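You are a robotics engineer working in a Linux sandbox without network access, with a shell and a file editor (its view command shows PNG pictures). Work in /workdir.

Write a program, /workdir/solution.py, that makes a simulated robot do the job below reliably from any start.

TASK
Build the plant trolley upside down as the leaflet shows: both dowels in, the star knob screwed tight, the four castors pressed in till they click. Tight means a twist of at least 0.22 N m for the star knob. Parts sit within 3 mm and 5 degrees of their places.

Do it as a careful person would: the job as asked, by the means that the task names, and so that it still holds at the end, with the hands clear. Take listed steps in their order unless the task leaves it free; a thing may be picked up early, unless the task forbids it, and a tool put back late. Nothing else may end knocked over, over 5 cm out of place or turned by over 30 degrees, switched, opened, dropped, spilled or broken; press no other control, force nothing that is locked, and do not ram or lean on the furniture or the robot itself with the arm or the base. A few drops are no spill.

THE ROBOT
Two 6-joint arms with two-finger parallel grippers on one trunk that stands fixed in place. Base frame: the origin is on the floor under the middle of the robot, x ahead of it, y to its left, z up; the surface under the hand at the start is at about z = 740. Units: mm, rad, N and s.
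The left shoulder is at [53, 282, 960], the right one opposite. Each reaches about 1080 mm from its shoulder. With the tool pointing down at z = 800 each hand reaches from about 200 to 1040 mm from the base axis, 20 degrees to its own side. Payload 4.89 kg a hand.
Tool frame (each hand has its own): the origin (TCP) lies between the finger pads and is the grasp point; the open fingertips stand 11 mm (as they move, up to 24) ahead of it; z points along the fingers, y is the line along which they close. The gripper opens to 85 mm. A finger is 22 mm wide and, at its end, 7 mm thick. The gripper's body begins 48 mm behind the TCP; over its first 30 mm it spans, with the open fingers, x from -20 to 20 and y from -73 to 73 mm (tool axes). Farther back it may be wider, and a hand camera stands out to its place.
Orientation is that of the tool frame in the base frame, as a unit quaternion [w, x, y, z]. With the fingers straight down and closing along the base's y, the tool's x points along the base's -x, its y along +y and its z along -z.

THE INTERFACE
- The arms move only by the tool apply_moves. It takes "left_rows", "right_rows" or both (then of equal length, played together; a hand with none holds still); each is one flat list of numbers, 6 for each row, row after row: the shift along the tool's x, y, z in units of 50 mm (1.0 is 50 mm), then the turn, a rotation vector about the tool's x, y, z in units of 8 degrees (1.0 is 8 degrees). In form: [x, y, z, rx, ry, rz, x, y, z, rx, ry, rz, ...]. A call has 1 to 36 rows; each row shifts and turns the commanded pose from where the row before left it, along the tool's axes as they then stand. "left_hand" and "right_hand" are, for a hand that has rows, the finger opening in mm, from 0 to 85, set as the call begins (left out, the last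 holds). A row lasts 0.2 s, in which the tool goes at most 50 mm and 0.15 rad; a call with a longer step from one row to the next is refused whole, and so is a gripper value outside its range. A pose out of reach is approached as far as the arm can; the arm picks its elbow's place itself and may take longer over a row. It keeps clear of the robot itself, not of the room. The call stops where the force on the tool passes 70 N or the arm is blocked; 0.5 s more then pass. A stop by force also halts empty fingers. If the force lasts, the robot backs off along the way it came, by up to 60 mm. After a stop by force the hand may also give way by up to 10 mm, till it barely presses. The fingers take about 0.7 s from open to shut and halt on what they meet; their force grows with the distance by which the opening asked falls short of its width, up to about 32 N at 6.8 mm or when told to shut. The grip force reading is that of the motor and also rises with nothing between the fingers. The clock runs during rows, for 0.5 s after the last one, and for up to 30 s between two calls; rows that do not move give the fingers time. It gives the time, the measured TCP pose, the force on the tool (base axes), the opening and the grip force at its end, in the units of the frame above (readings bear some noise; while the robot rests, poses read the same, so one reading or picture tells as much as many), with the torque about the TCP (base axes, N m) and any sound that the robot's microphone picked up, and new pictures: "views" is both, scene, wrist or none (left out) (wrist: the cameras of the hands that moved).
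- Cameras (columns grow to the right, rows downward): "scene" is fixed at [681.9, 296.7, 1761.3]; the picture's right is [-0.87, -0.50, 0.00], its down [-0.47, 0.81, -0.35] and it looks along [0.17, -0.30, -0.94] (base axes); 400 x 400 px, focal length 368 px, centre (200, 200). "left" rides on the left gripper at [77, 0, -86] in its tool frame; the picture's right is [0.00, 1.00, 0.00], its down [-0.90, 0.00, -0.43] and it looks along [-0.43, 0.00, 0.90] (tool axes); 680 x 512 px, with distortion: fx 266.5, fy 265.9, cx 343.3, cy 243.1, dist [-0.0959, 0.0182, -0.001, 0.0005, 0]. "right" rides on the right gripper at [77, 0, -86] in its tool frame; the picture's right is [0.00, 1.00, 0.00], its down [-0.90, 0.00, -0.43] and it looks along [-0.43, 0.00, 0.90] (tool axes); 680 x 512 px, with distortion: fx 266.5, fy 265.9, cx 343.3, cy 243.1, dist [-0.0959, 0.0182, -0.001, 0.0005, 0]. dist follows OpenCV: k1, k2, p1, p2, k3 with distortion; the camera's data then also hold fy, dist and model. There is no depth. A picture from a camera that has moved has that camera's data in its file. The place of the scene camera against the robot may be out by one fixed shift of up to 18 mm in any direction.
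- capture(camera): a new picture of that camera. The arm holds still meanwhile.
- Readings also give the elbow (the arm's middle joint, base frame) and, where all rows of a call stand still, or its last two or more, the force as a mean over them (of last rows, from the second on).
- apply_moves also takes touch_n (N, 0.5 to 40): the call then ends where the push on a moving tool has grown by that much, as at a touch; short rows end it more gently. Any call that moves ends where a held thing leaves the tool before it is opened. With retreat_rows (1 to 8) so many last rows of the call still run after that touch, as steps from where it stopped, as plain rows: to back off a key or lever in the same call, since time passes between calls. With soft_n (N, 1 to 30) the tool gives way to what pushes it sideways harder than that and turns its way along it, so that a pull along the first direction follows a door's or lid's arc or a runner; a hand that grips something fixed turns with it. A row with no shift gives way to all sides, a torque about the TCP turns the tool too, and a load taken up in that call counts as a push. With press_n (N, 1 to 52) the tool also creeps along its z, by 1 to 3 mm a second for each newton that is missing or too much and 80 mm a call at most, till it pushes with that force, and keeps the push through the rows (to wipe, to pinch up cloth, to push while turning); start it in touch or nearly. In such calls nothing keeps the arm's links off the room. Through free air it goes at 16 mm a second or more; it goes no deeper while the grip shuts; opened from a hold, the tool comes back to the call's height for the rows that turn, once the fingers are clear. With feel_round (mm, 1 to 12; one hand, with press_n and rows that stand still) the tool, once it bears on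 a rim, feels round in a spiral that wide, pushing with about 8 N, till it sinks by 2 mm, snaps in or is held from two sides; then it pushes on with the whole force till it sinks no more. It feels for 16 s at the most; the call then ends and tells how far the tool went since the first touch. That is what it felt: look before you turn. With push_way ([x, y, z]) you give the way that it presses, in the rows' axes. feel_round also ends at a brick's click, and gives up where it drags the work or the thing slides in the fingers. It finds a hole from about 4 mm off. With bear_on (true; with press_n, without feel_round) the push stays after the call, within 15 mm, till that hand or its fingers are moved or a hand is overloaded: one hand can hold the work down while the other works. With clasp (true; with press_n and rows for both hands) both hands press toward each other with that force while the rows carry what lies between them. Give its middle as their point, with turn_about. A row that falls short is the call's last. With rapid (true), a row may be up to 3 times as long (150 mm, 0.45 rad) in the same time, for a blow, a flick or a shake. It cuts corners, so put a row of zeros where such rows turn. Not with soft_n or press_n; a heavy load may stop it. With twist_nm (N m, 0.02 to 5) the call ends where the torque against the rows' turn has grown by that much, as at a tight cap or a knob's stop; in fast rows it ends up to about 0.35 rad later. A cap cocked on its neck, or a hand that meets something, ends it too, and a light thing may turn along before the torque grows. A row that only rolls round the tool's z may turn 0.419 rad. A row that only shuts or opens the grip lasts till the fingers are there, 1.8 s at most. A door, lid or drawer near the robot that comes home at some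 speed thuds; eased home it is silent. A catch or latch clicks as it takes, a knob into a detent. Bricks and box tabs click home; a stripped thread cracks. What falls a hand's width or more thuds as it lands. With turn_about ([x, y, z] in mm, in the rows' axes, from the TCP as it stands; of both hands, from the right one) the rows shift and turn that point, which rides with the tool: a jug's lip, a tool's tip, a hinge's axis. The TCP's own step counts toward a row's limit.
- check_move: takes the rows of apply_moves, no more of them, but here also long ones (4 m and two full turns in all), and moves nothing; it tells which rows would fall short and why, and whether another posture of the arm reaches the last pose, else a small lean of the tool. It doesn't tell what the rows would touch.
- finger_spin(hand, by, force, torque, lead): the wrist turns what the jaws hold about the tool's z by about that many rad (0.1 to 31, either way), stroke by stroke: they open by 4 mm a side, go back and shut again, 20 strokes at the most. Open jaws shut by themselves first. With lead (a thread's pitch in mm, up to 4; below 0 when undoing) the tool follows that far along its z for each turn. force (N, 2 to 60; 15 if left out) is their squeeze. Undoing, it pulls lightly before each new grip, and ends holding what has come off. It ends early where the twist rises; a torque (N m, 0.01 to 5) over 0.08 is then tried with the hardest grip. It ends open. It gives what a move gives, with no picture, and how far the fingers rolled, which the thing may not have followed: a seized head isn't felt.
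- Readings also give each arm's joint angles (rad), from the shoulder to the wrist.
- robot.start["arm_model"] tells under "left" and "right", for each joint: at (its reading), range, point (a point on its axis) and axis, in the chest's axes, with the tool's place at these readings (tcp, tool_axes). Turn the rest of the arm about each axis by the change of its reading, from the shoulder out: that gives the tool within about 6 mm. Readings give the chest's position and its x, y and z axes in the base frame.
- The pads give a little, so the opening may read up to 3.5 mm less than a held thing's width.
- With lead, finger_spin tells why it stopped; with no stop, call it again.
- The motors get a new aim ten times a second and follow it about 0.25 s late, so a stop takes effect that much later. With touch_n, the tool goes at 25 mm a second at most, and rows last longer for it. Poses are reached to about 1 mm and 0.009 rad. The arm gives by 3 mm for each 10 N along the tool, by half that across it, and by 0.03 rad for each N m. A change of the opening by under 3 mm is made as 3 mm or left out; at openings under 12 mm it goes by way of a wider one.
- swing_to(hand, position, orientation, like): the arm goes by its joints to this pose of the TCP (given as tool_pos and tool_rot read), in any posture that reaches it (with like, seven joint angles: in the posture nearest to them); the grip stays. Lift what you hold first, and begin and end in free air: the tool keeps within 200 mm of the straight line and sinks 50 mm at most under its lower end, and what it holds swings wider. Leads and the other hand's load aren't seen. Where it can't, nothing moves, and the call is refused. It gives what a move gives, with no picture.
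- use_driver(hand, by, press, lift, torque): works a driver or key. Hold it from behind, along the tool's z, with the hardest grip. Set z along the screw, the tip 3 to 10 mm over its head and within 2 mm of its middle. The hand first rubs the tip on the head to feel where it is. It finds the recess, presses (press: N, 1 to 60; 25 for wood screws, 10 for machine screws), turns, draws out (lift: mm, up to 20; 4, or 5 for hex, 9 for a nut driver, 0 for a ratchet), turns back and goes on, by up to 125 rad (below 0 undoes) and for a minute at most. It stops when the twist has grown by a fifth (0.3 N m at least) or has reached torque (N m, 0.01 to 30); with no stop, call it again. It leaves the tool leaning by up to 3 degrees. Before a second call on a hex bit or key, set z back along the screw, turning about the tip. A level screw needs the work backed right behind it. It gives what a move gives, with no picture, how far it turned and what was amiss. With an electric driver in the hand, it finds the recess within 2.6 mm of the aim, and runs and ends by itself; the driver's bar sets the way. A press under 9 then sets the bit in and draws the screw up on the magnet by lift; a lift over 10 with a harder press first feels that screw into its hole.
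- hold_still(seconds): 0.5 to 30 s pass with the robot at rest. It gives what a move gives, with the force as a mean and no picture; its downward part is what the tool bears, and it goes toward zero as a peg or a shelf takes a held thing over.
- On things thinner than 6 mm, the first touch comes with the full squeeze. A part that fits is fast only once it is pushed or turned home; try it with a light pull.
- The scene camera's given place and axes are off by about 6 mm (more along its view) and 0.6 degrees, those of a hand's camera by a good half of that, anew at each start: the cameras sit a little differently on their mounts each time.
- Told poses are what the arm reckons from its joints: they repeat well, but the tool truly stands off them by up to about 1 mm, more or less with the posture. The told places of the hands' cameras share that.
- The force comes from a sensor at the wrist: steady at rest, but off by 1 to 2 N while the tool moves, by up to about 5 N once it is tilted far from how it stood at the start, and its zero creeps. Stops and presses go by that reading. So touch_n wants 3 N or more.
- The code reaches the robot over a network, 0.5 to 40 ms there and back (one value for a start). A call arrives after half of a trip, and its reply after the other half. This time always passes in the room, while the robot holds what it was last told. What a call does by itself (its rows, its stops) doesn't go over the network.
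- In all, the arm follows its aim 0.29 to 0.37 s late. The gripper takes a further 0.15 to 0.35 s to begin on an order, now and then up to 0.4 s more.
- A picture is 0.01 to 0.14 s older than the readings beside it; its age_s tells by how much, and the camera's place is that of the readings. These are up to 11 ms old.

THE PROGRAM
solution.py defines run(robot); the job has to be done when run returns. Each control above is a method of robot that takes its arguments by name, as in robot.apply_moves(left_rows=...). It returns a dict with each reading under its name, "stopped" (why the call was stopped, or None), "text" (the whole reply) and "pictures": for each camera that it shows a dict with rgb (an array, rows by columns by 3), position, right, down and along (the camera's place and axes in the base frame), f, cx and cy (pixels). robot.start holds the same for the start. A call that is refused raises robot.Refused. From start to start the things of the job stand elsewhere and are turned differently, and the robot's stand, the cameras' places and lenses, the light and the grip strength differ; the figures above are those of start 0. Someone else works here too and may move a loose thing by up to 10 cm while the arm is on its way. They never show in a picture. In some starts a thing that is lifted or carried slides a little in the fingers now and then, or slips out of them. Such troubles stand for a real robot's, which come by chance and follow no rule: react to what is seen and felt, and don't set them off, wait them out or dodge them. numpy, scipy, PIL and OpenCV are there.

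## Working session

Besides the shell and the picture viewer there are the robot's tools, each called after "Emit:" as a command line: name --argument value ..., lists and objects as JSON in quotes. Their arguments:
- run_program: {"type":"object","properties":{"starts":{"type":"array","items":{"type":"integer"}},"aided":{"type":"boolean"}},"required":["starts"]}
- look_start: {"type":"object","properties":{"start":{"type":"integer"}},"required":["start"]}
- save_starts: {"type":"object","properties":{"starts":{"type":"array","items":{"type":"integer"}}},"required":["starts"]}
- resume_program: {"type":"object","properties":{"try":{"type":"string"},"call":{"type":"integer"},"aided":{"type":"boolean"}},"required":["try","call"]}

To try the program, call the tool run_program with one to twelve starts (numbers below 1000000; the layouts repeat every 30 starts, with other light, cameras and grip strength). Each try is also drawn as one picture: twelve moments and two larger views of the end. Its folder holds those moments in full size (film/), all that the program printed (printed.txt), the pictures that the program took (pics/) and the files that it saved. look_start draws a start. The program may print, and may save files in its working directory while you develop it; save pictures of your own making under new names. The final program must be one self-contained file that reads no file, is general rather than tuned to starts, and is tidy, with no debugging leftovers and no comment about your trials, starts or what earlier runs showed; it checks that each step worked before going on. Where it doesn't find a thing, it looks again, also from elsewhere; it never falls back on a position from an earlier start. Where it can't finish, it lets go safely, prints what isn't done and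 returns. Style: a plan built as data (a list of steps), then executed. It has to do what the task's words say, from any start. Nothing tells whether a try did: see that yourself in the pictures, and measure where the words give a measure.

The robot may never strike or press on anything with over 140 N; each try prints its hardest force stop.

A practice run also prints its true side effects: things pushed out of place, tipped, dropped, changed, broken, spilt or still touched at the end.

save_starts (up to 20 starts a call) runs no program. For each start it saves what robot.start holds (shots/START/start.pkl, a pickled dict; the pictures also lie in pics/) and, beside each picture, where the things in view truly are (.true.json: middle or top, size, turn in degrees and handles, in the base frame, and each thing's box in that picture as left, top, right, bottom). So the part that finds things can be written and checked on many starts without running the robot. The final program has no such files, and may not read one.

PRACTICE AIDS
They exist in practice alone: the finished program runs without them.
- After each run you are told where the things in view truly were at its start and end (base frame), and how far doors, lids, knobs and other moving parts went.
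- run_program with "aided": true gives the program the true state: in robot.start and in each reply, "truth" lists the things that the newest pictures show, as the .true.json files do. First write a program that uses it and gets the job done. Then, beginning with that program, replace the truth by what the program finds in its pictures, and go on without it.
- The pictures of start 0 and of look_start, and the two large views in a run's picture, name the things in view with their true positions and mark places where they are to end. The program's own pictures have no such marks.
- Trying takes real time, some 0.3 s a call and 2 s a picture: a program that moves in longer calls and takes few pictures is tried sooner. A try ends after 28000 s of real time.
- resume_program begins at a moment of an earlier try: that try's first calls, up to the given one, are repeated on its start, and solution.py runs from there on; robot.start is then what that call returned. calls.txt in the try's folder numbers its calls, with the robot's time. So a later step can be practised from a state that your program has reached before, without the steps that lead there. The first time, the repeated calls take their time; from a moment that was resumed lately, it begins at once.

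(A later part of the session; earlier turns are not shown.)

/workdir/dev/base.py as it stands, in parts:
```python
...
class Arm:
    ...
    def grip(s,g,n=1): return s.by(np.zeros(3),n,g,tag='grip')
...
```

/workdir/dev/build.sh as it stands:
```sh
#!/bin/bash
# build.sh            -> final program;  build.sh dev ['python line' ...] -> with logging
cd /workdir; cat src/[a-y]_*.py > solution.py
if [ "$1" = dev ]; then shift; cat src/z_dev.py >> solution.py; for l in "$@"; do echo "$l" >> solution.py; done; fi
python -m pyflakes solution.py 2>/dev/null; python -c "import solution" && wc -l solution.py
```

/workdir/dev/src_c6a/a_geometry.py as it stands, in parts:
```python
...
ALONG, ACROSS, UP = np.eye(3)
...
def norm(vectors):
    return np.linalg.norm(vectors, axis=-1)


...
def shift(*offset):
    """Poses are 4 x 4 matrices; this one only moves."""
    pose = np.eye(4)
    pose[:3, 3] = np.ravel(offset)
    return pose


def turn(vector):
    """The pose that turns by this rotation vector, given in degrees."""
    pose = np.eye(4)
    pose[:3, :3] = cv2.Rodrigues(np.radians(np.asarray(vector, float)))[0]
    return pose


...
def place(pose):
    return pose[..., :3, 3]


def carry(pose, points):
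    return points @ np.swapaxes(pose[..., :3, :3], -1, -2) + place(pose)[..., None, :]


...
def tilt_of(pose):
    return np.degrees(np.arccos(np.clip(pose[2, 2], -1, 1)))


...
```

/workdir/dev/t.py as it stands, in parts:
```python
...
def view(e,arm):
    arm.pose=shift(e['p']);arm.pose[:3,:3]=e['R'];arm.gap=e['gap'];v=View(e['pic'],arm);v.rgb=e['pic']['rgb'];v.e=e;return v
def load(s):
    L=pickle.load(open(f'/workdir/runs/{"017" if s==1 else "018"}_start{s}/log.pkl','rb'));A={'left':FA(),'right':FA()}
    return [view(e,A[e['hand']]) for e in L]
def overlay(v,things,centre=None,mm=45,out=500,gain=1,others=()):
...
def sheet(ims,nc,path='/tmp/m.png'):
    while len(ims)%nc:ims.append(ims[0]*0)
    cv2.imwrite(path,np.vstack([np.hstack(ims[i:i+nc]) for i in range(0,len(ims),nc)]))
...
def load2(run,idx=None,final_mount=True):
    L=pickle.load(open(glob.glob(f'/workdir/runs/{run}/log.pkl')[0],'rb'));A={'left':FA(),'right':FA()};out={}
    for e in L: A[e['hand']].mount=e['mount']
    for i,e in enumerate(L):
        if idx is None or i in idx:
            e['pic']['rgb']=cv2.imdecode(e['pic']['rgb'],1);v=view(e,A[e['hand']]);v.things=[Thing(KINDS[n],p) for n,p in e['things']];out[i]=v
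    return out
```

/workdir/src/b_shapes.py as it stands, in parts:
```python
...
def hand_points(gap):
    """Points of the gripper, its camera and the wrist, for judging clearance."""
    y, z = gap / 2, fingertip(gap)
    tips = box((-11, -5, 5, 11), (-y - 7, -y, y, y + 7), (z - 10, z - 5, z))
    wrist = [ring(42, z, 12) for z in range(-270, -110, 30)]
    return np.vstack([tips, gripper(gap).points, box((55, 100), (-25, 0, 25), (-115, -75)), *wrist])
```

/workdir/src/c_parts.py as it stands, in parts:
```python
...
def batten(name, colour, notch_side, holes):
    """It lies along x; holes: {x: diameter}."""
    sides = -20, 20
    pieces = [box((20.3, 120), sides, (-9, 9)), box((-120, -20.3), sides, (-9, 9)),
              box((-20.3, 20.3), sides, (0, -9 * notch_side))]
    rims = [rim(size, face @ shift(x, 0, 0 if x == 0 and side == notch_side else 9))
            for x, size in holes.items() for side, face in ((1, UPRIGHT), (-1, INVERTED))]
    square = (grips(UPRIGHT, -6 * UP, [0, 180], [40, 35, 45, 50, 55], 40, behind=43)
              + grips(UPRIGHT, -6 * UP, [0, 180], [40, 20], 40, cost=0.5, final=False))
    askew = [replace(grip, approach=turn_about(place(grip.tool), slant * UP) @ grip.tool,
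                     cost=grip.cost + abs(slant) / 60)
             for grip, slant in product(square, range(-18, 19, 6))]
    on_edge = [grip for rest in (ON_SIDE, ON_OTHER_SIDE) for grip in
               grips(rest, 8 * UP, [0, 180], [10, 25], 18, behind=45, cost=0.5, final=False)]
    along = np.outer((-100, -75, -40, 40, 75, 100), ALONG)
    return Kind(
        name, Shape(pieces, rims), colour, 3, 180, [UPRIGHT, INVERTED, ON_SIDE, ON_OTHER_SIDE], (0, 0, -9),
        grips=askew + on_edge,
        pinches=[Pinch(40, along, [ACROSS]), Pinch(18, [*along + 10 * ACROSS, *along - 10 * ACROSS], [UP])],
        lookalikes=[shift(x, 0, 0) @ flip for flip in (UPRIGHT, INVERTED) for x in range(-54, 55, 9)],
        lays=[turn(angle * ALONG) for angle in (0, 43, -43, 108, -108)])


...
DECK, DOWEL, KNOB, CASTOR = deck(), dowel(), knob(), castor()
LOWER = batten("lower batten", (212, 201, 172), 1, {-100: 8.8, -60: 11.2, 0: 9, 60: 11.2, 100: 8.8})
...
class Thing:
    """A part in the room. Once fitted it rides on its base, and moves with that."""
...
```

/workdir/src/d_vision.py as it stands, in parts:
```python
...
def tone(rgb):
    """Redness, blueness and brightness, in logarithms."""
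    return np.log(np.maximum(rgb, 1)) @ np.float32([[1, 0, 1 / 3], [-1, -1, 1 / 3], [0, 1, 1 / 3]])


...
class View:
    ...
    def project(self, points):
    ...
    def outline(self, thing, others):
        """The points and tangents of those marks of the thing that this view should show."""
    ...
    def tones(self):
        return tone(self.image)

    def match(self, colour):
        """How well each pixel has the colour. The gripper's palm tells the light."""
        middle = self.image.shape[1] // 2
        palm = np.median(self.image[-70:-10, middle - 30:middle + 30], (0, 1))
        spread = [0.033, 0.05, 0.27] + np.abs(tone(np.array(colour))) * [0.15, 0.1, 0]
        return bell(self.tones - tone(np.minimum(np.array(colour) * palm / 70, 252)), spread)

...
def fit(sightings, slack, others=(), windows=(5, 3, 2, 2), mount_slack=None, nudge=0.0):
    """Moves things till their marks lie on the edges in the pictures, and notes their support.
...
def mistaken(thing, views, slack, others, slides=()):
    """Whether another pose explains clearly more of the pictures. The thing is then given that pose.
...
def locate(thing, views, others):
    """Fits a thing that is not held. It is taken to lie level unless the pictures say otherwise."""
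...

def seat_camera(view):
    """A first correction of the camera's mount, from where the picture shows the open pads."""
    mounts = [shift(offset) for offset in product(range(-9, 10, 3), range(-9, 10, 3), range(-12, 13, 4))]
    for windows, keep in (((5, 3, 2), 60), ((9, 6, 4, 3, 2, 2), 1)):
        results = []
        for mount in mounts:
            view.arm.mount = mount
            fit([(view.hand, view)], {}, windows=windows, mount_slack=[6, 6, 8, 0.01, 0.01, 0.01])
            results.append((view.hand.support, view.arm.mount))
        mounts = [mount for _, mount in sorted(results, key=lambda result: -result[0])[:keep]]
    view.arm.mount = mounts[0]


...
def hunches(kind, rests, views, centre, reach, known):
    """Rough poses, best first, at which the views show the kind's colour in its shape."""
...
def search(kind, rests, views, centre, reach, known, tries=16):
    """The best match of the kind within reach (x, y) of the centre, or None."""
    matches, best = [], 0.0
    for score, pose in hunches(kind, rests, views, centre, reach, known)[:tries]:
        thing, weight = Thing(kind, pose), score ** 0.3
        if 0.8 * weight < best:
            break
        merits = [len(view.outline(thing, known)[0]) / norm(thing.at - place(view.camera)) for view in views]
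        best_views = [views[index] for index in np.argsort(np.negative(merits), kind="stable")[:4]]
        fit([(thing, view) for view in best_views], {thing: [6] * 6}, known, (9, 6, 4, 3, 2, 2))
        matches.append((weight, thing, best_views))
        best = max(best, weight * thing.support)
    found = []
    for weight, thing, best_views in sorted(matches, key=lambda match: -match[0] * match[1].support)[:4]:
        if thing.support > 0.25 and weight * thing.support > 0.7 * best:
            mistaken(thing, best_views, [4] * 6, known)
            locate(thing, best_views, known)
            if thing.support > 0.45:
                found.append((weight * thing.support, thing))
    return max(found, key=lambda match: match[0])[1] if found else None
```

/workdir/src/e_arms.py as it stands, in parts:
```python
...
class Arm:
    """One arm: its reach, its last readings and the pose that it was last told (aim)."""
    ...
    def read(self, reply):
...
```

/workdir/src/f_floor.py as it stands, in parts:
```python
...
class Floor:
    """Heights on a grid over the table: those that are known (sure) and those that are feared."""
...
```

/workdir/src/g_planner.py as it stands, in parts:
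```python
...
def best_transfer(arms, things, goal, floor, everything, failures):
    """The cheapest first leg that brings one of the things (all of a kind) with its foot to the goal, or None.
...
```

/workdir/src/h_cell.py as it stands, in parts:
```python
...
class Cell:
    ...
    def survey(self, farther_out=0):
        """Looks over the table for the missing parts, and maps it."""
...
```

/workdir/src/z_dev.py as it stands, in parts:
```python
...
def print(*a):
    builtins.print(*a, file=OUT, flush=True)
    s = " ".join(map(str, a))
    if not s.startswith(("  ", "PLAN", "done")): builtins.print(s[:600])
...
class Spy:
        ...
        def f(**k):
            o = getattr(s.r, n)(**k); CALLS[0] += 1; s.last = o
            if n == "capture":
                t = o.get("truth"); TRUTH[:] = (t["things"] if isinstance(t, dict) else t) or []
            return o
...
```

View /tmp/m.png

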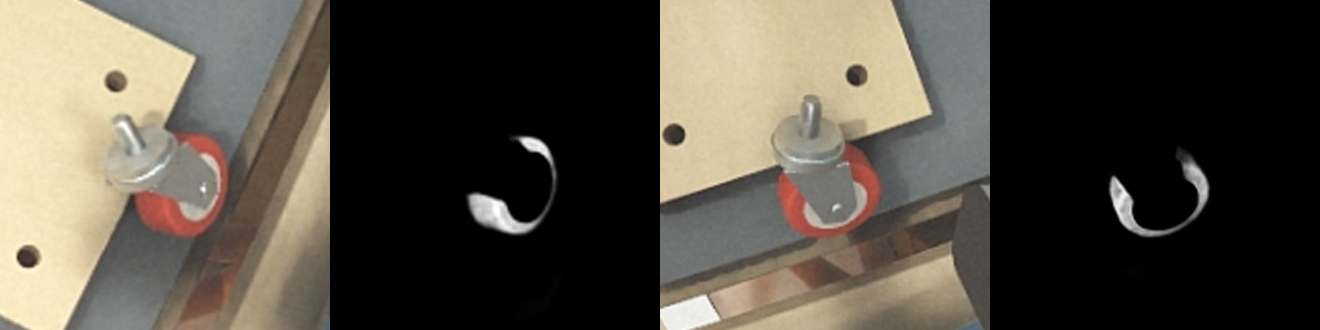

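```bash
cd /workdir; cat > dev/e20.py <<'E'
# collects fallen castors: pairs of views with truth
exec(open('/workdir/dev/t.py').read())
import os
cases=[]
for r in sorted(glob.glob('/workdir/runs/02[5-9]_*')+glob.glob('/workdir/runs/03[03]_*')):
    run=os.path.basename(r)
    try: L=pickle.load(open(r+'/log.pkl','rb'))
    except Exception: continue
    seen=[]
    for i in range(len(L)-1):
        a,b=L[i],L[i+1]
        if a.get('load') or b.get('load') or a['hand']!=b['hand'] or 'things' not in a: continue
        for x in b['truth']:
            c=np.array(x['centre'])
            if 'castor' in x['name'] and x['tilt']>20 and c[2]>735 and any(y['name']==x['name'] and norm(c-y['centre'])<2 for y in a['truth']):
                known=any(n=='castor' and norm(p[:3,3]-c)<25 for n,p in a['things'])
                if not known and sum(norm(c-s)<3 for s in seen)<(3 if run=='033_start4000' else 1) and max(norm(a['p']-c),norm(b['p']-c))<300:
                    if run=='033_start4000' and i in (70,71): continue
                    seen.append(c); cases.append((run,i,c,x['tilt']))
pickle.dump(cases,open('/workdir/dev/fallen.pkl','wb')); print(len(cases),[(r[:3]+r[9:],i,t) for r,i,c,t in cases])
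red=[]
for run,i,c,t in cases[::2]:
    v=load2(run,[i+1])[i+1]; u,w=v.project(c).astype(int); T=v.tones[max(w-35,0):w+35,max(u-35,0):u+35].reshape(-1,3)
    palm=tone(np.median(v.image[-70:-10,310:370],(0,1))); T=T-palm+[0,0,np.log(70)]; T=T[T[:,0]>0.5]
    if len(T)>50: print(np.percentile(T[:,0],[20,50,80]),np.percentile(T[:,1],[20,50,80]),np.percentile(T[:,2],[20,50,80]))
print(tone(np.array(CASTOR.colour)),tone(np.array(DECK.colour)))
E
python dev/e20.py
```

```text
48 [('02512', 51, 91), ('02514', 55, 55), ('02618', 64, 111), ('02619', 67, 94), ('02619', 92, 55), ('02620', 57, 101), ('02712', 54, 94), ('02716', 57, 94), ('02818', 80, 94), ('02818', 105, 94), ('02820', 68, 66), ('02824', 92, 101), ('02824', 96, 94), ('02824', 100, 92), ('02824', 170, 101), ('02824', 175, 55), ('02824', 180, 92), ('02825', 65, 101), ('02825', 69, 57), ('02825', 86, 101), ('02924', 71, 94), ('02924', 77, 94), ('02924', 103, 94), ('02926', 49, 80), ('02927', 70, 55), ('02927', 74, 90), ('02928', 66, 94), ('02928', 70, 82), ('02929', 57, 94), ('02929', 66, 94), ('02929', 85, 94), ('02930', 75, 94), ('02930', 94, 101), ('03024', 60, 93), ('03024', 68, 94), ('03028', 76, 94), ('03028', 100, 94), ('03030', 60, 102), ('03313', 51, 60), ('03313', 74, 94), ('03314', 61, 94), ('03314', 81, 100), ('03314', 85, 28), ('03315', 87, 55), ('0334000', 69, 129), ('0334000', 73, 129), ('0334000', 77, 129), ('03362', 98, 94)]
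[0.59 0.68 0.72] [-0.12 -0.11 -0.09] [4.52 4.59 4.64]
[0.58 0.68 0.74] [-0.16 -0.14 -0.12] [4.73 4.83 4.87]
[0.66 0.69 0.7 ] [-0.11 -0.1  -0.09] [4.43 4.46 4.5 ]
[0.6  0.66 0.69] [-0.11 -0.1  -0.08] [4.47 4.53 4.55]
[0.6  0.67 0.7 ] [-0.11 -0.09 -0.07] [4.35 4.42 4.48]
[0.63 0.7  0.72] [-0.15 -0.14 -0.12] [4.42 4.53 4.61]
[0.59 0.67 0.71] [-0.15 -0.13 -0.1 ] [4.6  4.77 4.79]
[0.63 0.68 0.72] [-0.12 -0.1  -0.08] [4.57 4.7  4.76]
[0.53 0.58 0.61] [-0.05 -0.04 -0.02] [4.44 4.57 4.65]
[0.7  0.73 0.75] [-0.17 -0.16 -0.15] [4.62 4.71 4.75]
[0.59 0.67 0.71] [-0.11 -0.1  -0.08] [4.4  4.57 4.63]
[0.58 0.64 0.67] [-0.12 -0.11 -0.08] [4.52 4.83 4.94]
[0.61 0.7  0.74] [-0.14 -0.12 -0.09] [4.25 4.47 4.59]
[0.58 0.66 0.71] [-0.12 -0.1  -0.07] [4.41 4.51 4.55]
[0.61 0.7  0.73] [-0.13 -0.12 -0.09] [4.45 4.65 4.69]
[0.62 0.71 0.75] [-0.13 -0.11 -0.08] [4.49 4.55 4.57]
[0.59 0.61 0.64] [-0.05 -0.03 -0.02] [4.55 4.57 4.62]
[0.61 0.7  0.73] [-0.16 -0.14 -0.12] [4.59 4.78 4.82]
[0.55 0.59 0.63] [-0.1  -0.08 -0.06] [4.56 4.64 4.73]
[0.64 0.73 0.75] [-0.14 -0.13 -0.11] [4.38 4.5  4.57]
[0.6  0.69 0.73] [-0.13 -0.11 -0.08] [4.35 4.56 4.6 ]
[0.68 0.73 0.75] [-0.15 -0.13 -0.12] [4.41 4.56 4.63]
[0.56 0.62 0.68] [-0.1  -0.08 -0.06] [4.29 4.34 4.39]
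[ 0.73 -0.14  4.72] [ 0.29 -0.24  4.78]
```

```bash
cd /workdir; cat > dev/e21.py <<'E'
exec(open('/workdir/dev/t.py').read())
from multiprocessing import Pool
for a in sys.argv[2:]: exec(a)
cases=pickle.load(open('/workdir/dev/fallen.pkl','rb'))+[('033_start4000',80,np.array([899,-331,782.]),129),('033_start4000',96,np.array([899,-331,782.]),129)]
def job(c):
    cv2.setNumThreads(1)
    run,i,c,tilt=c; vs=list(load2(run,[i,i+1]).values()); t0=time.time()
    t=search(CASTOR,CASTOR.ways_to_lie,vs,c+[20,-20,0],(100,100),vs[0].things)
    e=t and norm(carry(t.pose,np.array([[-2.25,0,-13.1]]))[0]-c)
    return f"{run[:3]}_{run[9:]} v{i} tilt {tilt}: "+(f"err {e:.1f} tilt {tilt_of(t.pose):.0f} sup {t.support:.2f}" if t else "none"), bool(t and e<5 and abs(tilt_of(t.pose)-tilt)<13), time.time()-t0
sel=cases if sys.argv[1]=='all' else [cases[int(k)] for k in sys.argv[1].split(',')]
with Pool(2) as p: R=p.map(job,sel,1)
for k,(s,ok,_) in enumerate(R):
    if not ok or len(sel)<20: print(k,s)
print(sum(r[1] for r in R),'of',len(R),'time',np.mean([r[2] for r in R]))
E
export OMP_NUM_THREADS=1 OPENBLAS_NUM_THREADS=1; python dev/e21.py all;  python dev/e21.py all 'CASTOR.leanings=CASTOR.leanings+[turn(a*ALONG)@turn(180*ACROSS) for a in (-50,-25,25,50)]'
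```

```text
2 026_18 v64 tilt 111: none
10 028_20 v68 tilt 66: err 4.2 tilt 90 sup 0.50
11 028_24 v92 tilt 101: err 6.4 tilt 102 sup 0.64
15 028_24 v175 tilt 55: err 40.9 tilt 102 sup 0.58
29 029_29 v66 tilt 94: none
37 030_30 v60 tilt 102: err 4.8 tilt 83 sup 0.49
44 033_4000 v69 tilt 129: none
45 033_4000 v73 tilt 129: none
46 033_4000 v77 tilt 129: none
48 033_4000 v80 tilt 129: err 11.0 tilt 101 sup 0.45
49 033_4000 v96 tilt 129: err 3.9 tilt 107 sup 0.61
39 of 50 time 5.664438924789429
2 026_18 v64 tilt 111: none
10 028_20 v68 tilt 66: none
11 028_24 v92 tilt 101: err 6.4 tilt 102 sup 0.64
15 028_24 v175 tilt 55: none
29 029_29 v66 tilt 94: none
37 030_30 v60 tilt 102: err 4.8 tilt 83 sup 0.49
44 033_4000 v69 tilt 129: err 23.7 tilt 134 sup 0.50
45 033_4000 v73 tilt 129: none
46 033_4000 v77 tilt 129: none
48 033_4000 v80 tilt 129: err 9.3 tilt 127 sup 0.48
40 of 50 time 8.056707153320312
```

```bash
cd /workdir; cat > dev/hop.py <<'E'
def explore(thing, views, others, rounds=300):
    """Fits a thing anew from poses scattered round the best so far."""
    chance, results = np.random.default_rng(0), []
    best = (-np.inf, thing.pose, 0)
    for index in range(rounds):
        size = chance.uniform(0.4, 1.6) * bool(index)
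        lookalike = thing.kind.lookalikes[chance.integers(len(thing.kind.lookalikes))] if index % 4 == 3 and thing.kind.lookalikes else np.eye(4)
        thing.pose = shift(chance.normal(0, SP * size, 3)) @ best[1] @ turn(chance.normal(0, SR * size, 3)) @ lookalike
        fit([(thing, view) for view in views], {thing: [6, 6, 6, 10, 10, 10]}, others, (6, 4, 2))
        merit = (thing.support - 0.3) * thing.shown
        if merit > best[0]:
            best = merit, thing.pose, thing.support
    _, thing.pose, thing.support = best
SP,SR=4,16
def search(kind, rests, views, centre, reach, known, tries=16):
    matches, best = [], 0.0
    for score, pose in hunches(kind, rests, views, centre, reach, known)[:tries]:
        thing, weight = Thing(kind, pose), score ** 0.3
        if 0.8 * weight < best:
            break
        merits = [len(view.outline(thing, known)[0]) / norm(thing.at - place(view.camera)) for view in views]
        best_views = [views[index] for index in np.argsort(np.negative(merits), kind="stable")[:4]]
        fit([(thing, view) for view in best_views], {thing: [6] * 6}, known, (9, 6, 4, 3, 2, 2))
        matches.append((weight, thing, best_views))
        best = max(best, weight * thing.support)
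    found = []
    for weight, thing, best_views in sorted(matches, key=lambda match: -match[0] * match[1].support)[:4]:
        if thing.support > 0.2 and weight * thing.support > 0.7 * best:
            mistaken(thing, best_views, [4] * 6, known)
            locate(thing, best_views, known)
            if thing.support < 0.65 and not any(t.support > 0.65 for _, t in found):
                explore(thing, best_views[:2], known)
                locate(thing, best_views, known)
            if thing.support > 0.45:
                found.append((weight * thing.support, thing))
    return max(found, key=lambda match: match[0])[1] if found else None
E
export OMP_NUM_THREADS=1 OPENBLAS_NUM_THREADS=1; python dev/e21.py 2,10,11,15,29,37,44,45,46,48,49 'exec(open("dev/hop.py").read())'; python dev/e21.py 2,10,11,15,29,37,44,45,46,48,49 'exec(open("dev/hop.py").read())' 'CASTOR.leanings=CASTOR.leanings+[turn(a*ALONG)@turn(180*ACROSS) for a in (-50,50)]'
cat > dev/e18.py <<'E'
exec(open('/workdir/dev/t.py').read())
cases=pickle.load(open('/workdir/dev/fallen.pkl','rb'));ims=[]
for k in (2,10,11,15,29,37):
    run,i,c,t=cases[k]
    for v in load2(run,[i,i+1]).values(): ims.append(overlay(v,[],centre=c,mm=60,out=220))
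sheet(ims,6)
E
rm -f /tmp/m.png; python dev/e18.py
```

```text
0 026_18 v64 tilt 111: err 1.7 tilt 112 sup 0.68
1 028_20 v68 tilt 66: err 1.6 tilt 69 sup 0.80
2 028_24 v92 tilt 101: err 5.0 tilt 102 sup 0.72
3 028_24 v175 tilt 55: err 22.8 tilt 64 sup 0.68
4 029_29 v66 tilt 94: none
5 030_30 v60 tilt 102: err 4.7 tilt 81 sup 0.65
6 033_4000 v69 tilt 129: none
7 033_4000 v73 tilt 129: none
8 033_4000 v77 tilt 129: none
9 033_4000 v80 tilt 129: err 1.0 tilt 129 sup 0.73
10 033_4000 v96 tilt 129: err 0.3 tilt 128 sup 0.78
4 of 11 time 12.324677922508933
0 026_18 v64 tilt 111: err 1.0 tilt 113 sup 0.66
1 028_20 v68 tilt 66: err 1.6 tilt 69 sup 0.80
2 028_24 v92 tilt 101: err 5.0 tilt 102 sup 0.72
3 028_24 v175 tilt 55: err 22.8 tilt 64 sup 0.68
4 029_29 v66 tilt 94: none
5 030_30 v60 tilt 102: err 4.7 tilt 81 sup 0.65
6 033_4000 v69 tilt 129: none
7 033_4000 v73 tilt 129: none
8 033_4000 v77 tilt 129: none
9 033_4000 v80 tilt 129: err 1.0 tilt 129 sup 0.73
10 033_4000 v96 tilt 129: err 0.6 tilt 129 sup 0.76
4 of 11 time 9.977988915009933
```

View /tmp/m.png

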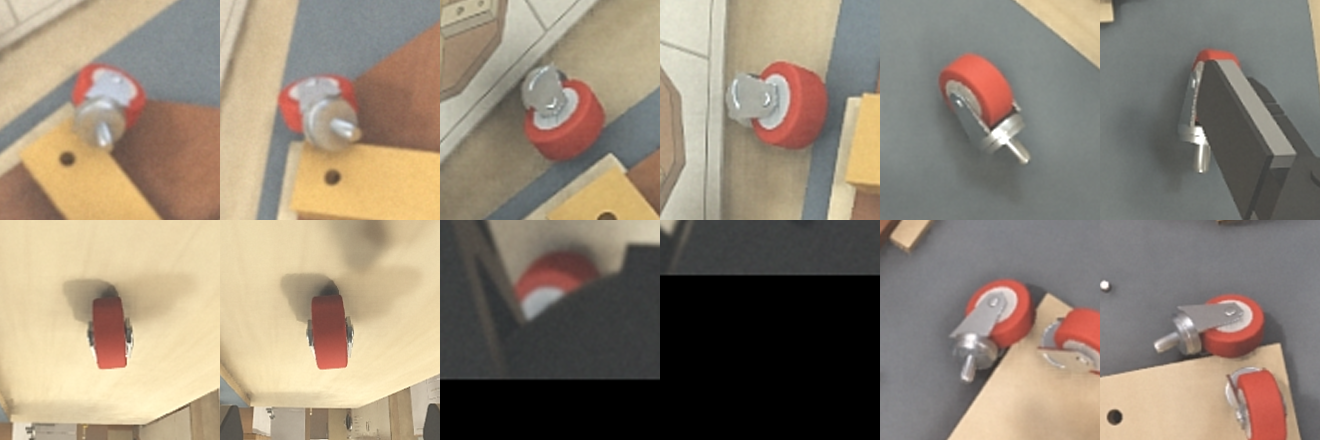

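```bash
cd /workdir; python - <<'E'
from dev.sub import *
sub("d_vision.py","def seat_camera(view):",'''def explore(thing, views, others):
    """Fits a thing anew from many poses scattered round the best so far. Only a good result is kept."""
    chance, lookalikes = np.random.default_rng(0), [np.eye(4), *thing.kind.lookalikes]
    start = best = thing.pose, thing.support
    most = -np.inf
    for attempt in range(300):
        size = chance.uniform(0.4, 1.6) if attempt else 0
        lookalike = lookalikes[chance.integers(len(lookalikes)) if attempt % 4 == 3 else 0]
        thing.pose = shift(chance.normal(0, 4 * size, 3)) @ best[0] @ turn(chance.normal(0, 16 * size, 3)) @ lookalike
        fit([(thing, view) for view in views], {thing: [6, 6, 6, 10, 10, 10]}, others, (6, 4, 2))
        if (thing.support - 0.3) * thing.shown > most:
            most, best = (thing.support - 0.3) * thing.shown, (thing.pose, thing.support)
    thing.pose, thing.support = best if best[1] > 0.62 and most > 30 else start


def seat_camera(view):''')
sub("d_vision.py","""        if thing.support > 0.25 and weight * thing.support > 0.7 * best:
            mistaken(thing, best_views, [4] * 6, known)
            locate(thing, best_views, known)
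""","""        if thing.support > 0.2 and weight * thing.support > 0.7 * best:
            mistaken(thing, best_views, [4] * 6, known)
            locate(thing, best_views, known)
            if kind.lookalikes and max(other.support for _, other in [(0, thing), *found]) < 0.65:
                explore(thing, best_views[:2], known)
                locate(thing, best_views, known)
""")
E
export OMP_NUM_THREADS=1 OPENBLAS_NUM_THREADS=1; python dev/e21.py all
cat > dev/e22.py <<'E'
exec(open('/workdir/dev/t.py').read())
V=load2('033_start4000',range(79,87)); vs=list(V.values()); known=vs[0].things
t0=time.time(); t=search(CASTOR,CASTOR.ways_to_lie,vs,np.array([845,40,770]),(300,560),known); print(t.at,tilt_of(t.pose),t.support,time.time()-t0)
class R: start=pickle.load(open('/workdir/shots/0/start.pkl','rb'))
R.start.setdefault('stopped',None)
arms=[Arm(R,s) for s in ('left','right')]; f=Floor(); f.survey(vs,known+[t],known[0])
tr=best_transfer(arms,[t],shift(865,43,788),f,known+[t],[])
T=tr.start@tr.grip.approach; print(tr.cost,tr.arm.side,tr.grip.width,tr.final,place(T),T[:3,2],T[:3,1],carry(T,hand_points(tr.grip.opening))[:,2].min())
# phantoms: search for kinds that are all accounted for
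for k in (KNOB,LOWER,DOWEL,CASTOR):
    t0=time.time(); o=search(k,k.ways_to_lie,vs,np.array([845,40,770]),(300,560),known+[t]); print(k.name,o and (o.at,o.support),round(time.time()-t0))
V=load2('033_start62',range(36,40)); 
for i in (36,38):
    vs=[V[i],V[i+1]]; o=search(LOWER,LOWER.ways_to_lie,vs,np.array([965,85,770]),(220,220),vs[0].things); print(o.at,tilt_of(o.pose),o.support,[(x['centre'],x['tilt']) for x in vs[1].e['truth'] if 'lower' in x['name']])
E
python dev/e22.py
```

```text
11 028_24 v92 tilt 101: err 5.1 tilt 102 sup 0.72
15 028_24 v175 tilt 55: err 16.6 tilt 102 sup 0.62
29 029_29 v66 tilt 94: none
32 029_30 v94 tilt 101: err 8.7 tilt 36 sup 0.71
37 030_30 v60 tilt 102: err 5.0 tilt 81 sup 0.66
44 033_4000 v69 tilt 129: none
45 033_4000 v73 tilt 129: none
46 033_4000 v77 tilt 129: none
42 of 50 time 7.975712909698486
[ 898.12 -341.85  773.28] 128.79369628944923 0.7292242107609865 40.33819603919983
4.674514379197769 right 39.5 False [ 898.12 -341.85  792.25] [ 0.  0. -1.] [-1.   -0.03  0.  ] 773.3854425307034
star knob None 29
lower batten (array([1018.97, -391.66,  764.24]), np.float64(0.5034742184172273)) 22
dowel None 7
castor None 23
[973.39 112.5  790.33] 172.5080767026902 0.6227392837712107 [([973.0, 113.0, 790.0], 40)]
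[972.93 114.22 788.89] 172.1859815920547 0.5560462384837817 [([973.0, 113.0, 790.0], 40)]
```

```bash
cd /workdir; python - <<'E'
from dev.sub import *
sub("c_parts.py","""        lays=[turn(angle * ALONG) for angle in (0, 43, -43, 108, -108)])""","""        leanings=[turn(40 * ALONG), turn(140 * ALONG)],
        lays=[turn(angle * ALONG) for angle in (0, 43, -43, 108, -108)])""")
E
cat > dev/e22.py <<'E'
exec(open('/workdir/dev/t.py').read())
V=load2('033_start62',range(36,52)); 
for i in (36,38,40,45,49):
    t0=time.time();vs=[V[i],V[i+1]]; o=search(LOWER,LOWER.ways_to_lie,vs,np.array([965,85,770]),(220,220),[t for t in vs[0].things if t.kind is not LOWER]); print(o.at,tilt_of(o.pose),o.support,[(x['centre'],x['tilt']) for x in vs[1].e['truth'] if 'lower' in x['name']],round(time.time()-t0))
    if i==36:
        class R: start=pickle.load(open('/workdir/shots/0/start.pkl','rb'))
        R.start.setdefault('stopped',None)
        known=vs[0].things;arms=[Arm(R,s) for s in ('left','right')]; f=Floor(); sv=list(load2('033_start62',range(5,13)).values()); f.survey(sv,known,known[0])
        tr=best_transfer(arms,[o],known[0].pose,f,known+[o],[])
        if tr: T=tr.start@tr.grip.approach; print('plan',tr.cost,tr.arm.side,tr.grip.width,tr.final,place(T),T[:3,2],T[:3,1])
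E
python dev/e22.py
```

```text
[973.19 112.74 789.7 ] 39.06554551507253 0.9322692535252748 [([973.0, 113.0, 790.0], 40)] 5
plan 19.087475801710593 left 40 False [966.33 168.29 801.91] [ 0.07 -0.79 -0.6 ] [-0.61 -0.51  0.6 ]
[973.23 112.71 789.26] 39.04244035977141 0.9203265786667371 [([973.0, 113.0, 790.0], 40)] 4
[973.29 112.71 789.81] 39.04621809062765 0.9159464344610478 [([973.0, 113.0, 790.0], 40)] 5
[981.88 122.68 785.02] 154.43152310116184 0.5916549006672365 [([981.0, 123.0, 786.0], 23)] 22
[981.39 122.49 785.84] 22.89676720648076 0.9153440967659983 [([981.0, 123.0, 786.0], 23)] 4
```

```bash
cd /workdir; S=$(grep seed runs/033_start4000/dev.txt | awk '{print $2}'); echo $S; dev/build.sh dev 'DROPS.update({"dowel":2,"lower batten":1,"upper batten":1,"star knob":1,"castor":3})' 'CHANCE=0.6' "SEED=$S"
```

```text
46213
1630 solution.py
```

Emit:
run_program --starts '[4000,19]' --aided true

```text
start 4000: the program ran to its end; ended at 1188 s after 530 calls; force stops 0; side effects: none; picture: runs/034_start4000/film.png
truly, at the start (base frame, mm): lower batten middle [935.0, 302.0, 774.0], turned 0.0 degrees; upper batten middle [935.0, 388.0, 774.0], turned 0.0 degrees; locating dowel middle [840.0, 230.0, 768.0], turned -90.0 degrees; locating dowel middle [900.0, 230.0, 768.0], turned -90.0 degrees; star knob middle [850.0, -130.0, 766.0], turned 0.0 degrees; stem castor middle [845.0, -224.0, 790.0], turned -90.0 degrees; stem castor middle [845.0, -309.0, 790.0], turned -90.0 degrees; stem castor middle [925.0, -224.0, 790.0], turned -90.0 degrees; stem castor middle [925.0, -309.0, 790.0], turned -90.0 degrees
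truly, at the end (base frame, mm): lower batten middle [965.0, 40.0, 779.0], turned -93.0 degrees; upper batten middle [966.0, 39.0, 779.0], turned -3.0 degrees; locating dowel middle [967.0, 100.0, 773.0], turned -102.0 degrees; locating dowel middle [963.0, -20.0, 773.0], turned 89.0 degrees; star knob middle [965.0, 40.0, 799.0], turned -9.0 degrees; stem castor middle [1073.0, 30.0, 806.0], turned -32.0 degrees; stem castor middle [871.0, 51.0, 806.0], turned 56.0 degrees; stem castor middle [969.0, -62.0, 806.0], turned -12.0 degrees; stem castor middle [964.0, 134.0, 806.0], turned -137.0 degrees; seat cover middle [962.0, -519.0, 798.0], its own corners [[832.0, -636.0, 799.0], [1080.0, -641.0, 799.0], [1087.0, -409.0, 799.0], [839.0, -404.0, 799.0]], 100% lying open; stool seat board middle [960.0, -520.0, 789.0], turned 0.0 degrees
truly, parts that move: island right top drawer slides from 0 (shut) to 351 (open) mm: 0 at the start, 0 to 0 on the way, 0 at the end
put in the dowels: PRACTICE DROP of the dowel near [919.  105.3 798.9]
lay the upper batten across it: the upper batten slipped out of the fingers
lay the upper batten across it: PRACTICE DROP of the upper batten near [921.6  75.3 824.5]
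press in the castors: PRACTICE DROP of the castor near [ 924.7 -226.1  824.4]
press in the castors: PRACTICE DROP of the castor near [929.3  68.8 868.8]
press in the castors: PRACTICE DROP of the castor near [ 937.7 -143.6  854.7]
press in the castors: the castor does not lie as that grip needs it
calls 530 views 99 cpu 154

start 19: the program ran to its end; ended at 1010 s after 314 calls; force stops 0; side effects: none; picture: runs/034_start19/film.png
truly, at the start (base frame, mm): lower batten middle [935.0, 302.0, 774.0], turned 0.0 degrees; upper batten middle [935.0, 388.0, 774.0], turned 0.0 degrees; locating dowel middle [840.0, 230.0, 768.0], turned -90.0 degrees; locating dowel middle [900.0, 230.0, 768.0], turned -90.0 degrees; star knob middle [850.0, -130.0, 766.0], turned 0.0 degrees; stem castor middle [845.0, -224.0, 790.0], turned -90.0 degrees; stem castor middle [845.0, -309.0, 790.0], turned -90.0 degrees; stem castor middle [925.0, -224.0, 790.0], turned -90.0 degrees; stem castor middle [925.0, -309.0, 790.0], turned -90.0 degrees; seat cover middle [962.0, -519.0, 798.0], its own corners [[832.0, -636.0, 799.0], [1080.0, -641.0, 799.0], [1087.0, -409.0, 799.0], [839.0, -404.0, 799.0]], 100% lying open; stool seat board middle [960.0, -520.0, 789.0], turned 0.0 degrees
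truly, at the end (base frame, mm): lower batten middle [965.0, 40.0, 779.0], turned -90.0 degrees; upper batten middle [913.0, 46.0, 795.0], turned 2.0 degrees; star knob middle [850.0, -130.0, 766.0], turned 0.0 degrees; stem castor middle [845.0, -224.0, 790.0], turned -90.0 degrees; stem castor middle [845.0, -309.0, 790.0], turned -90.0 degrees; stem castor middle [925.0, -224.0, 790.0], turned -90.0 degrees; stem castor middle [925.0, -309.0, 790.0], turned -90.0 degrees; seat cover middle [962.0, -519.0, 798.0], its own corners [[832.0, -636.0, 799.0], [1080.0, -641.0, 799.0], [1087.0, -409.0, 799.0], [839.0, -404.0, 799.0]], 100% lying open; stool seat board middle [960.0, -520.0, 789.0], turned 0.0 degrees
truly, parts that move: island right top drawer slides from 0 (shut) to 351 (open) mm: 0 at the start, 0 to 0 on the way, 0 at the end; first panel cam turns from 0 (shut) to 170 (open) degrees: -0 at the start, -0 to -0 on the way, -0 at the end; first runner screw slides from 0 (shut) to 10 (open) mm: 0 at the start, 0 to 0 on the way, 0 at the end
put in the dowels: PRACTICE DROP of the dowel near [919.4 105.7 798.5]
lay the upper batten across it: the upper batten slipped out of the fingers
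lay the upper batten across it: PRACTICE DROP of the upper batten near [920.3  39.  829.6]
lay the upper batten across it: no hand reaches the upper batten
lay the upper batten across it: no hand reaches the upper batten
lay the upper batten across it: no hand reaches the upper batten
lay the upper batten across it: no hand reaches the upper batten
lay the upper batten across it: no hand reaches the upper batten
lay the upper batten across it: no hand reaches the upper batten
lay the upper batten across it: no hand reaches the upper batten
lay the upper batten across it: no hand reaches the upper batten
lay the upper batten across it: no hand reaches the upper batten
lay the upper batten across it: the upper batten is not where it was
lay the upper batten across it: the upper batten is not where it was
lay the upper batten across it: the upper batten is not where it was
lay the upper batten across it: the upper batten is not where it was
lay the upper batten across it: the upper batten is not where it was
stopped: no upper batten was found that could be fitted; not done: lay the upper batten across it, screw the star knob tight, press in the castors
calls 314 views 100 cpu 495
```

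```bash
cd /workdir; dev/build.sh dev 'DROPS.update({"dowel":2,"lower batten":1,"upper batten":1,"star knob":1,"castor":3})' 'CHANCE=0.6'
```

```text
1629 solution.py
```

Emit:
run_program --starts '[1,2,3,5,6,7]' --aided true

```text
start 1: the program ran to its end; ended at 1405 s after 623 calls; force stops 0; side effects: none; picture: runs/035_start1/film.png
truly, at the start (base frame, mm): lower batten middle [935.0, 302.0, 774.0], turned 0.0 degrees; upper batten middle [935.0, 388.0, 774.0], turned 0.0 degrees; locating dowel middle [840.0, 230.0, 768.0], turned -90.0 degrees; locating dowel middle [900.0, 230.0, 768.0], turned -90.0 degrees; star knob middle [850.0, -130.0, 766.0], turned 0.0 degrees; stem castor middle [845.0, -224.0, 790.0], turned -90.0 degrees; stem castor middle [845.0, -309.0, 790.0], turned -90.0 degrees; stem castor middle [925.0, -224.0, 790.0], turned -90.0 degrees; stem castor middle [925.0, -309.0, 790.0], turned -90.0 degrees
truly, at the end (base frame, mm): lower batten middle [965.0, 40.0, 779.0], turned -92.0 degrees; upper batten middle [965.0, 39.0, 779.0], turned -2.0 degrees; locating dowel middle [963.0, -20.0, 773.0], turned -27.0 degrees; locating dowel middle [968.0, 100.0, 773.0], turned -97.0 degrees; star knob middle [965.0, 40.0, 799.0], turned -36.0 degrees; stem castor middle [857.0, 44.0, 806.0], turned 173.0 degrees; stem castor middle [1073.0, 31.0, 806.0], turned -32.0 degrees; stem castor middle [962.0, 134.0, 806.0], turned -136.0 degrees; stem castor middle [966.0, -53.0, 806.0], turned 63.0 degrees; seat cover middle [962.0, -519.0, 798.0], its own corners [[832.0, -636.0, 799.0], [1080.0, -641.0, 799.0], [1087.0, -409.0, 799.0], [839.0, -404.0, 799.0]], 100% lying open; stool seat board middle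 [960.0, -520.0, 789.0], turned 0.0 degrees
truly, parts that move: island right top drawer slides from 0 (shut) to 351 (open) mm: 0 at the start, 0 to 0 on the way, 0 at the end
put in the dowels: PRACTICE DROP of the dowel near [934.8 133.7 806.5]
put in the dowels: PRACTICE DROP of the dowel near [921.6 155.  795. ]
put in the dowels: the hand met something above the dowel
put in the dowels: the hand met something above the dowel
put in the dowels: the hand met something above the dowel
put in the dowels: the hand met something above the dowel
lay the lower batten over stud and dowels: PRACTICE DROP of the lower batten near [959.5 138.3 818.5]
screw the star knob tight: PRACTICE DROP of the star knob near [924.7  60.5 838.1]
press in the castors: PRACTICE DROP of the castor near [ 922.7 -115.1  841.2]
press in the castors: PRACTICE DROP of the castor near [ 661.1 -177.1  786.7]
press in the castors: PRACTICE DROP of the castor near [ 948.5 -148.8  851.6]
calls 623 views 118 cpu 206

start 2: the program ran to its end; ended at 1156 s after 524 calls; force stops 0; side effects: none; picture: runs/035_start2/film.png
truly, at the start (base frame, mm): lower batten middle [935.0, 302.0, 774.0], turned 0.0 degrees; upper batten middle [935.0, 388.0, 774.0], turned 0.0 degrees; locating dowel middle [840.0, 230.0, 768.0], turned -90.0 degrees; locating dowel middle [900.0, 230.0, 768.0], turned -90.0 degrees; star knob middle [850.0, -130.0, 766.0], turned 0.0 degrees; stem castor middle [845.0, -224.0, 790.0], turned -90.0 degrees; stem castor middle [845.0, -309.0, 790.0], turned -90.0 degrees; stem castor middle [925.0, -224.0, 790.0], turned -90.0 degrees; stem castor middle [925.0, -309.0, 790.0], turned -90.0 degrees
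truly, at the end (base frame, mm): lower batten middle [965.0, 39.0, 779.0], turned -92.0 degrees; upper batten middle [965.0, 39.0, 779.0], turned -3.0 degrees; locating dowel middle [967.0, 100.0, 773.0], turned -96.0 degrees; star knob middle [965.0, 40.0, 799.0], turned -68.0 degrees; stem castor middle [1072.0, 30.0, 806.0], turned -32.0 degrees; stem castor middle [867.0, 35.0, 806.0], turned -78.0 degrees; stem castor middle [963.0, 134.0, 806.0], turned -138.0 degrees; stem castor middle [960.0, -69.0, 806.0], turned -97.0 degrees; seat cover middle [962.0, -519.0, 798.0], its own corners [[832.0, -636.0, 799.0], [1080.0, -641.0, 799.0], [1087.0, -409.0, 799.0], [839.0, -404.0, 799.0]], 100% lying open; stool seat board middle [960.0, -520.0, 789.0], turned 0.0 degrees
truly, parts that move: island right top drawer slides from 0 (shut) to 351 (open) mm: 0 at the start, 0 to 0 on the way, 0 at the end
put in the dowels: PRACTICE DROP of the dowel near [839.6 230.  788.5]
put in the dowels: PRACTICE DROP of the dowel near [950.9 141.4 808. ]
lay the lower batten over stud and dowels: PRACTICE DROP of the lower batten near [965.3  83.5 830.8]
screw the star knob tight: PRACTICE DROP of the star knob near [886.5 -35.3 814.8]
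press in the castors: PRACTICE DROP of the castor near [ 925.  -226.7  824.1]
press in the castors: PRACTICE DROP of the castor near [ 924.5 -227.1  824.7]
press in the castors: PRACTICE DROP of the castor near [ 925.1 -227.3  823.6]
calls 524 views 101 cpu 159

start 3: the program ran to its end; ended at 982 s after 433 calls; force stops 0; side effects: none; picture: runs/035_start3/film.png
truly, at the start (base frame, mm): lower batten middle [935.0, 302.0, 774.0], turned 0.0 degrees; upper batten middle [935.0, 388.0, 774.0], turned 0.0 degrees; locating dowel middle [840.0, 230.0, 768.0], turned -90.0 degrees; locating dowel middle [900.0, 230.0, 768.0], turned -90.0 degrees; star knob middle [850.0, -130.0, 766.0], turned 0.0 degrees; stem castor middle [845.0, -224.0, 790.0], turned -90.0 degrees; stem castor middle [845.0, -309.0, 790.0], turned -90.0 degrees; stem castor middle [925.0, -224.0, 790.0], turned -90.0 degrees; stem castor middle [925.0, -309.0, 790.0], turned -90.0 degrees; trolley deck middle [965.0, 40.0, 776.0], turned -90.0 degrees
truly, at the end (base frame, mm): lower batten middle [966.0, 40.0, 779.0], turned -93.0 degrees; upper batten middle [966.0, 40.0, 779.0], turned -4.0 degrees; locating dowel middle [968.0, 100.0, 773.0], turned -78.0 degrees; star knob middle [965.0, 40.0, 799.0], turned -7.0 degrees; stem castor middle [1073.0, 29.0, 806.0], turned -33.0 degrees; stem castor middle [960.0, -68.0, 806.0], turned -97.0 degrees; stem castor middle [858.0, 45.0, 806.0], turned -169.0 degrees; stem castor middle [964.0, 134.0, 806.0], turned -138.0 degrees; seat cover middle [962.0, -519.0, 798.0], its own corners [[832.0, -636.0, 799.0], [1080.0, -641.0, 799.0], [1087.0, -409.0, 799.0], [839.0, -404.0, 799.0]], 100% lying open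; stool seat board middle [960.0, -520.0, 789.0], turned 0.0 degrees
truly, parts that move: island right top drawer slides from 0 (shut) to 351 (open) mm: 0 at the start, 0 to 0 on the way, 0 at the end
lay the upper batten across it: the upper batten slipped out of the fingers
lay the upper batten across it: PRACTICE DROP of the upper batten near [927.3 321.  793.1]
screw the star knob tight: PRACTICE DROP of the star knob near [ 849.9 -129.5  790.4]
press in the castors: PRACTICE DROP of the castor near [927.5 -61.2 854.1]
calls 433 views 83 cpu 126

start 5: the program ran to its end; ended at 1048 s after 456 calls; force stops 0; side effects: none; picture: runs/035_start5/film.png
truly, at the start (base frame, mm): lower batten middle [935.0, 302.0, 774.0], turned 0.0 degrees; upper batten middle [935.0, 388.0, 774.0], turned 0.0 degrees; locating dowel middle [840.0, 230.0, 768.0], turned -90.0 degrees; locating dowel middle [900.0, 230.0, 768.0], turned -90.0 degrees; star knob middle [850.0, -130.0, 766.0], turned 0.0 degrees; stem castor middle [845.0, -224.0, 790.0], turned -90.0 degrees; stem castor middle [845.0, -309.0, 790.0], turned -90.0 degrees; stem castor middle [925.0, -224.0, 790.0], turned -90.0 degrees; stem castor middle [925.0, -309.0, 790.0], turned -90.0 degrees
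truly, at the end (base frame, mm): lower batten middle [966.0, 40.0, 779.0], turned -93.0 degrees; upper batten middle [965.0, 40.0, 779.0], turned -2.0 degrees; locating dowel middle [968.0, 100.0, 773.0], turned -101.0 degrees; star knob middle [965.0, 40.0, 799.0], turned -4.0 degrees; stem castor middle [1072.0, 31.0, 806.0], turned -33.0 degrees; stem castor middle [960.0, -68.0, 806.0], turned -98.0 degrees; stem castor middle [868.0, 52.0, 806.0], turned 73.0 degrees; stem castor middle [964.0, 134.0, 806.0], turned -138.0 degrees; seat cover middle [962.0, -519.0, 798.0], its own corners [[832.0, -636.0, 799.0], [1080.0, -641.0, 799.0], [1087.0, -409.0, 799.0], [839.0, -404.0, 799.0]], 100% lying open; stool seat board middle [960.0, -520.0, 789.0], turned 0.0 degrees
truly, parts that move: island right top drawer slides from 0 (shut) to 351 (open) mm: 0 at the start, 0 to 0 on the way, 0 at the end
lay the lower batten over stud and dowels: PRACTICE DROP of the lower batten near [933.5 290.9 793. ]
press in the castors: PRACTICE DROP of the castor near [925.8 -95.2 844.8]
press in the castors: PRACTICE DROP of the castor near [ 924.3 -311.8  824.2]
press in the castors: PRACTICE DROP of the castor near [882.2 -67.9 826.2]
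press in the castors: the castor did not click
press in the castors: the castor does not lie as that grip needs it
calls 456 views 90 cpu 133

start 6: the program ran to its end; ended at 1379 s after 592 calls; force stops 0; side effects: none; picture: runs/035_start6/film.png
truly, at the start (base frame, mm): lower batten middle [935.0, 302.0, 774.0], turned 0.0 degrees; upper batten middle [935.0, 388.0, 774.0], turned 0.0 degrees; locating dowel middle [840.0, 230.0, 768.0], turned -90.0 degrees; locating dowel middle [900.0, 230.0, 768.0], turned -90.0 degrees; star knob middle [850.0, -130.0, 766.0], turned 0.0 degrees; stem castor middle [845.0, -224.0, 790.0], turned -90.0 degrees; stem castor middle [845.0, -309.0, 790.0], turned -90.0 degrees; stem castor middle [925.0, -224.0, 790.0], turned -90.0 degrees; stem castor middle [925.0, -309.0, 790.0], turned -90.0 degrees
truly, at the end (base frame, mm): lower batten middle [966.0, 39.0, 779.0], turned -92.0 degrees; upper batten middle [966.0, 40.0, 779.0], turned -3.0 degrees; locating dowel middle [968.0, 100.0, 773.0], turned -77.0 degrees; locating dowel middle [963.0, -20.0, 773.0], turned -107.0 degrees; star knob middle [965.0, 40.0, 799.0], turned -21.0 degrees; stem castor middle [860.0, 39.0, 806.0], turned -142.0 degrees; stem castor middle [961.0, -52.0, 806.0], turned 100.0 degrees; stem castor middle [964.0, 133.0, 806.0], turned -136.0 degrees; stem castor middle [1073.0, 31.0, 806.0], turned -32.0 degrees; seat cover middle [962.0, -519.0, 798.0], its own corners [[832.0, -636.0, 799.0], [1080.0, -641.0, 799.0], [1087.0, -409.0, 799.0], [839.0, -404.0, 799.0]], 100% lying open; stool seat board middle [960.0, -520.0, 789.0], turned 0.0 degrees
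truly, parts that move: island right top drawer slides from 0 (shut) to 351 (open) mm: 0 at the start, 0 to 0 on the way, 0 at the end
put in the dowels: PRACTICE DROP of the dowel near [839.9 229.3 787.8]
put in the dowels: PRACTICE DROP of the dowel near [928.2 159.3 803.9]
lay the lower batten over stud and dowels: PRACTICE DROP of the lower batten near [961.5 133.7 821.7]
press in the castors: PRACTICE DROP of the castor near [1036.7   53.1  858.5]
press in the castors: the hand met something above the castor
press in the castors: PRACTICE DROP of the castor near [ 845.4 -310.4  825.3]
press in the castors: PRACTICE DROP of the castor near [ 765.1 -180.4  805.4]
press in the castors: the castor does not lie as that grip needs it
press in the castors: the hand met something above the castor
press in the castors: the castor is not where it was
press in the castors: the castor slipped out of the fingers
calls 592 views 114 cpu 290

start 7: the program ran to its end; ended at 1323 s after 611 calls; force stops 0; side effects: none; picture: runs/035_start7/film.png
truly, at the start (base frame, mm): lower batten middle [935.0, 302.0, 774.0], turned 0.0 degrees; upper batten middle [935.0, 388.0, 774.0], turned 0.0 degrees; locating dowel middle [840.0, 230.0, 768.0], turned -90.0 degrees; locating dowel middle [900.0, 230.0, 768.0], turned -90.0 degrees; star knob middle [850.0, -130.0, 766.0], turned 0.0 degrees; stem castor middle [845.0, -224.0, 790.0], turned -90.0 degrees; stem castor middle [845.0, -309.0, 790.0], turned -90.0 degrees; stem castor middle [925.0, -224.0, 790.0], turned -90.0 degrees; stem castor middle [925.0, -309.0, 790.0], turned -90.0 degrees; seat cover middle [962.0, -519.0, 798.0], its own corners [[832.0, -636.0, 799.0], [1080.0, -641.0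, 799.0], [1087.0, -409.0, 799.0], [839.0, -404.0, 799.0]], 100% lying open; stool seat board middle [960.0, -520.0, 789.0], turned 0.0 degrees
truly, at the end (base frame, mm): lower batten middle [965.0, 39.0, 779.0], turned -93.0 degrees; upper batten middle [965.0, 39.0, 779.0], turned -2.0 degrees; locating dowel middle [967.0, 100.0, 773.0], turned -149.0 degrees; star knob middle [965.0, 40.0, 799.0], turned -10.0 degrees; stem castor middle [864.0, 35.0, 806.0], turned -99.0 degrees; stem castor middle [1072.0, 31.0, 806.0], turned -32.0 degrees; stem castor middle [954.0, -67.0, 806.0], turned -128.0 degrees; stem castor middle [964.0, 133.0, 806.0], turned -137.0 degrees; seat cover middle [962.0, -519.0, 798.0], its own corners [[832.0, -636.0, 799.0], [1080.0, -641.0, 799.0], [1087.0, -409.0, 799.0], [839.0, -404.0, 799.0]], 100% lying open; stool seat board middle [960.0, -520.0, 789.0], turned 0.0 degrees
truly, parts that move: island right top drawer slides from 0 (shut) to 351 (open) mm: 0 at the start, 0 to 0 on the way, 0 at the end
put in the dowels: PRACTICE DROP of the dowel near [934.  135.  806.9]
put in the dowels: PRACTICE DROP of the dowel near [899.  228.1 787.9]
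put in the dowels: the dowel has slid too far in the fingers
lay the upper batten across it: PRACTICE DROP of the upper batten near [928.3 271.1 805.7]
screw the star knob tight: PRACTICE DROP of the star knob near [924.5  59.  839.3]
press in the castors: PRACTICE DROP of the castor near [979.7 -32.3 862.8]
press in the castors: PRACTICE DROP of the castor near [926.3 -94.2 843.8]
press in the castors: the hand met something above the castor
press in the castors: PRACTICE DROP of the castor near [1030.7  -50.2  799.6]
press in the castors: the castor does not lie as that grip needs it
calls 611 views 116 cpu 162
```

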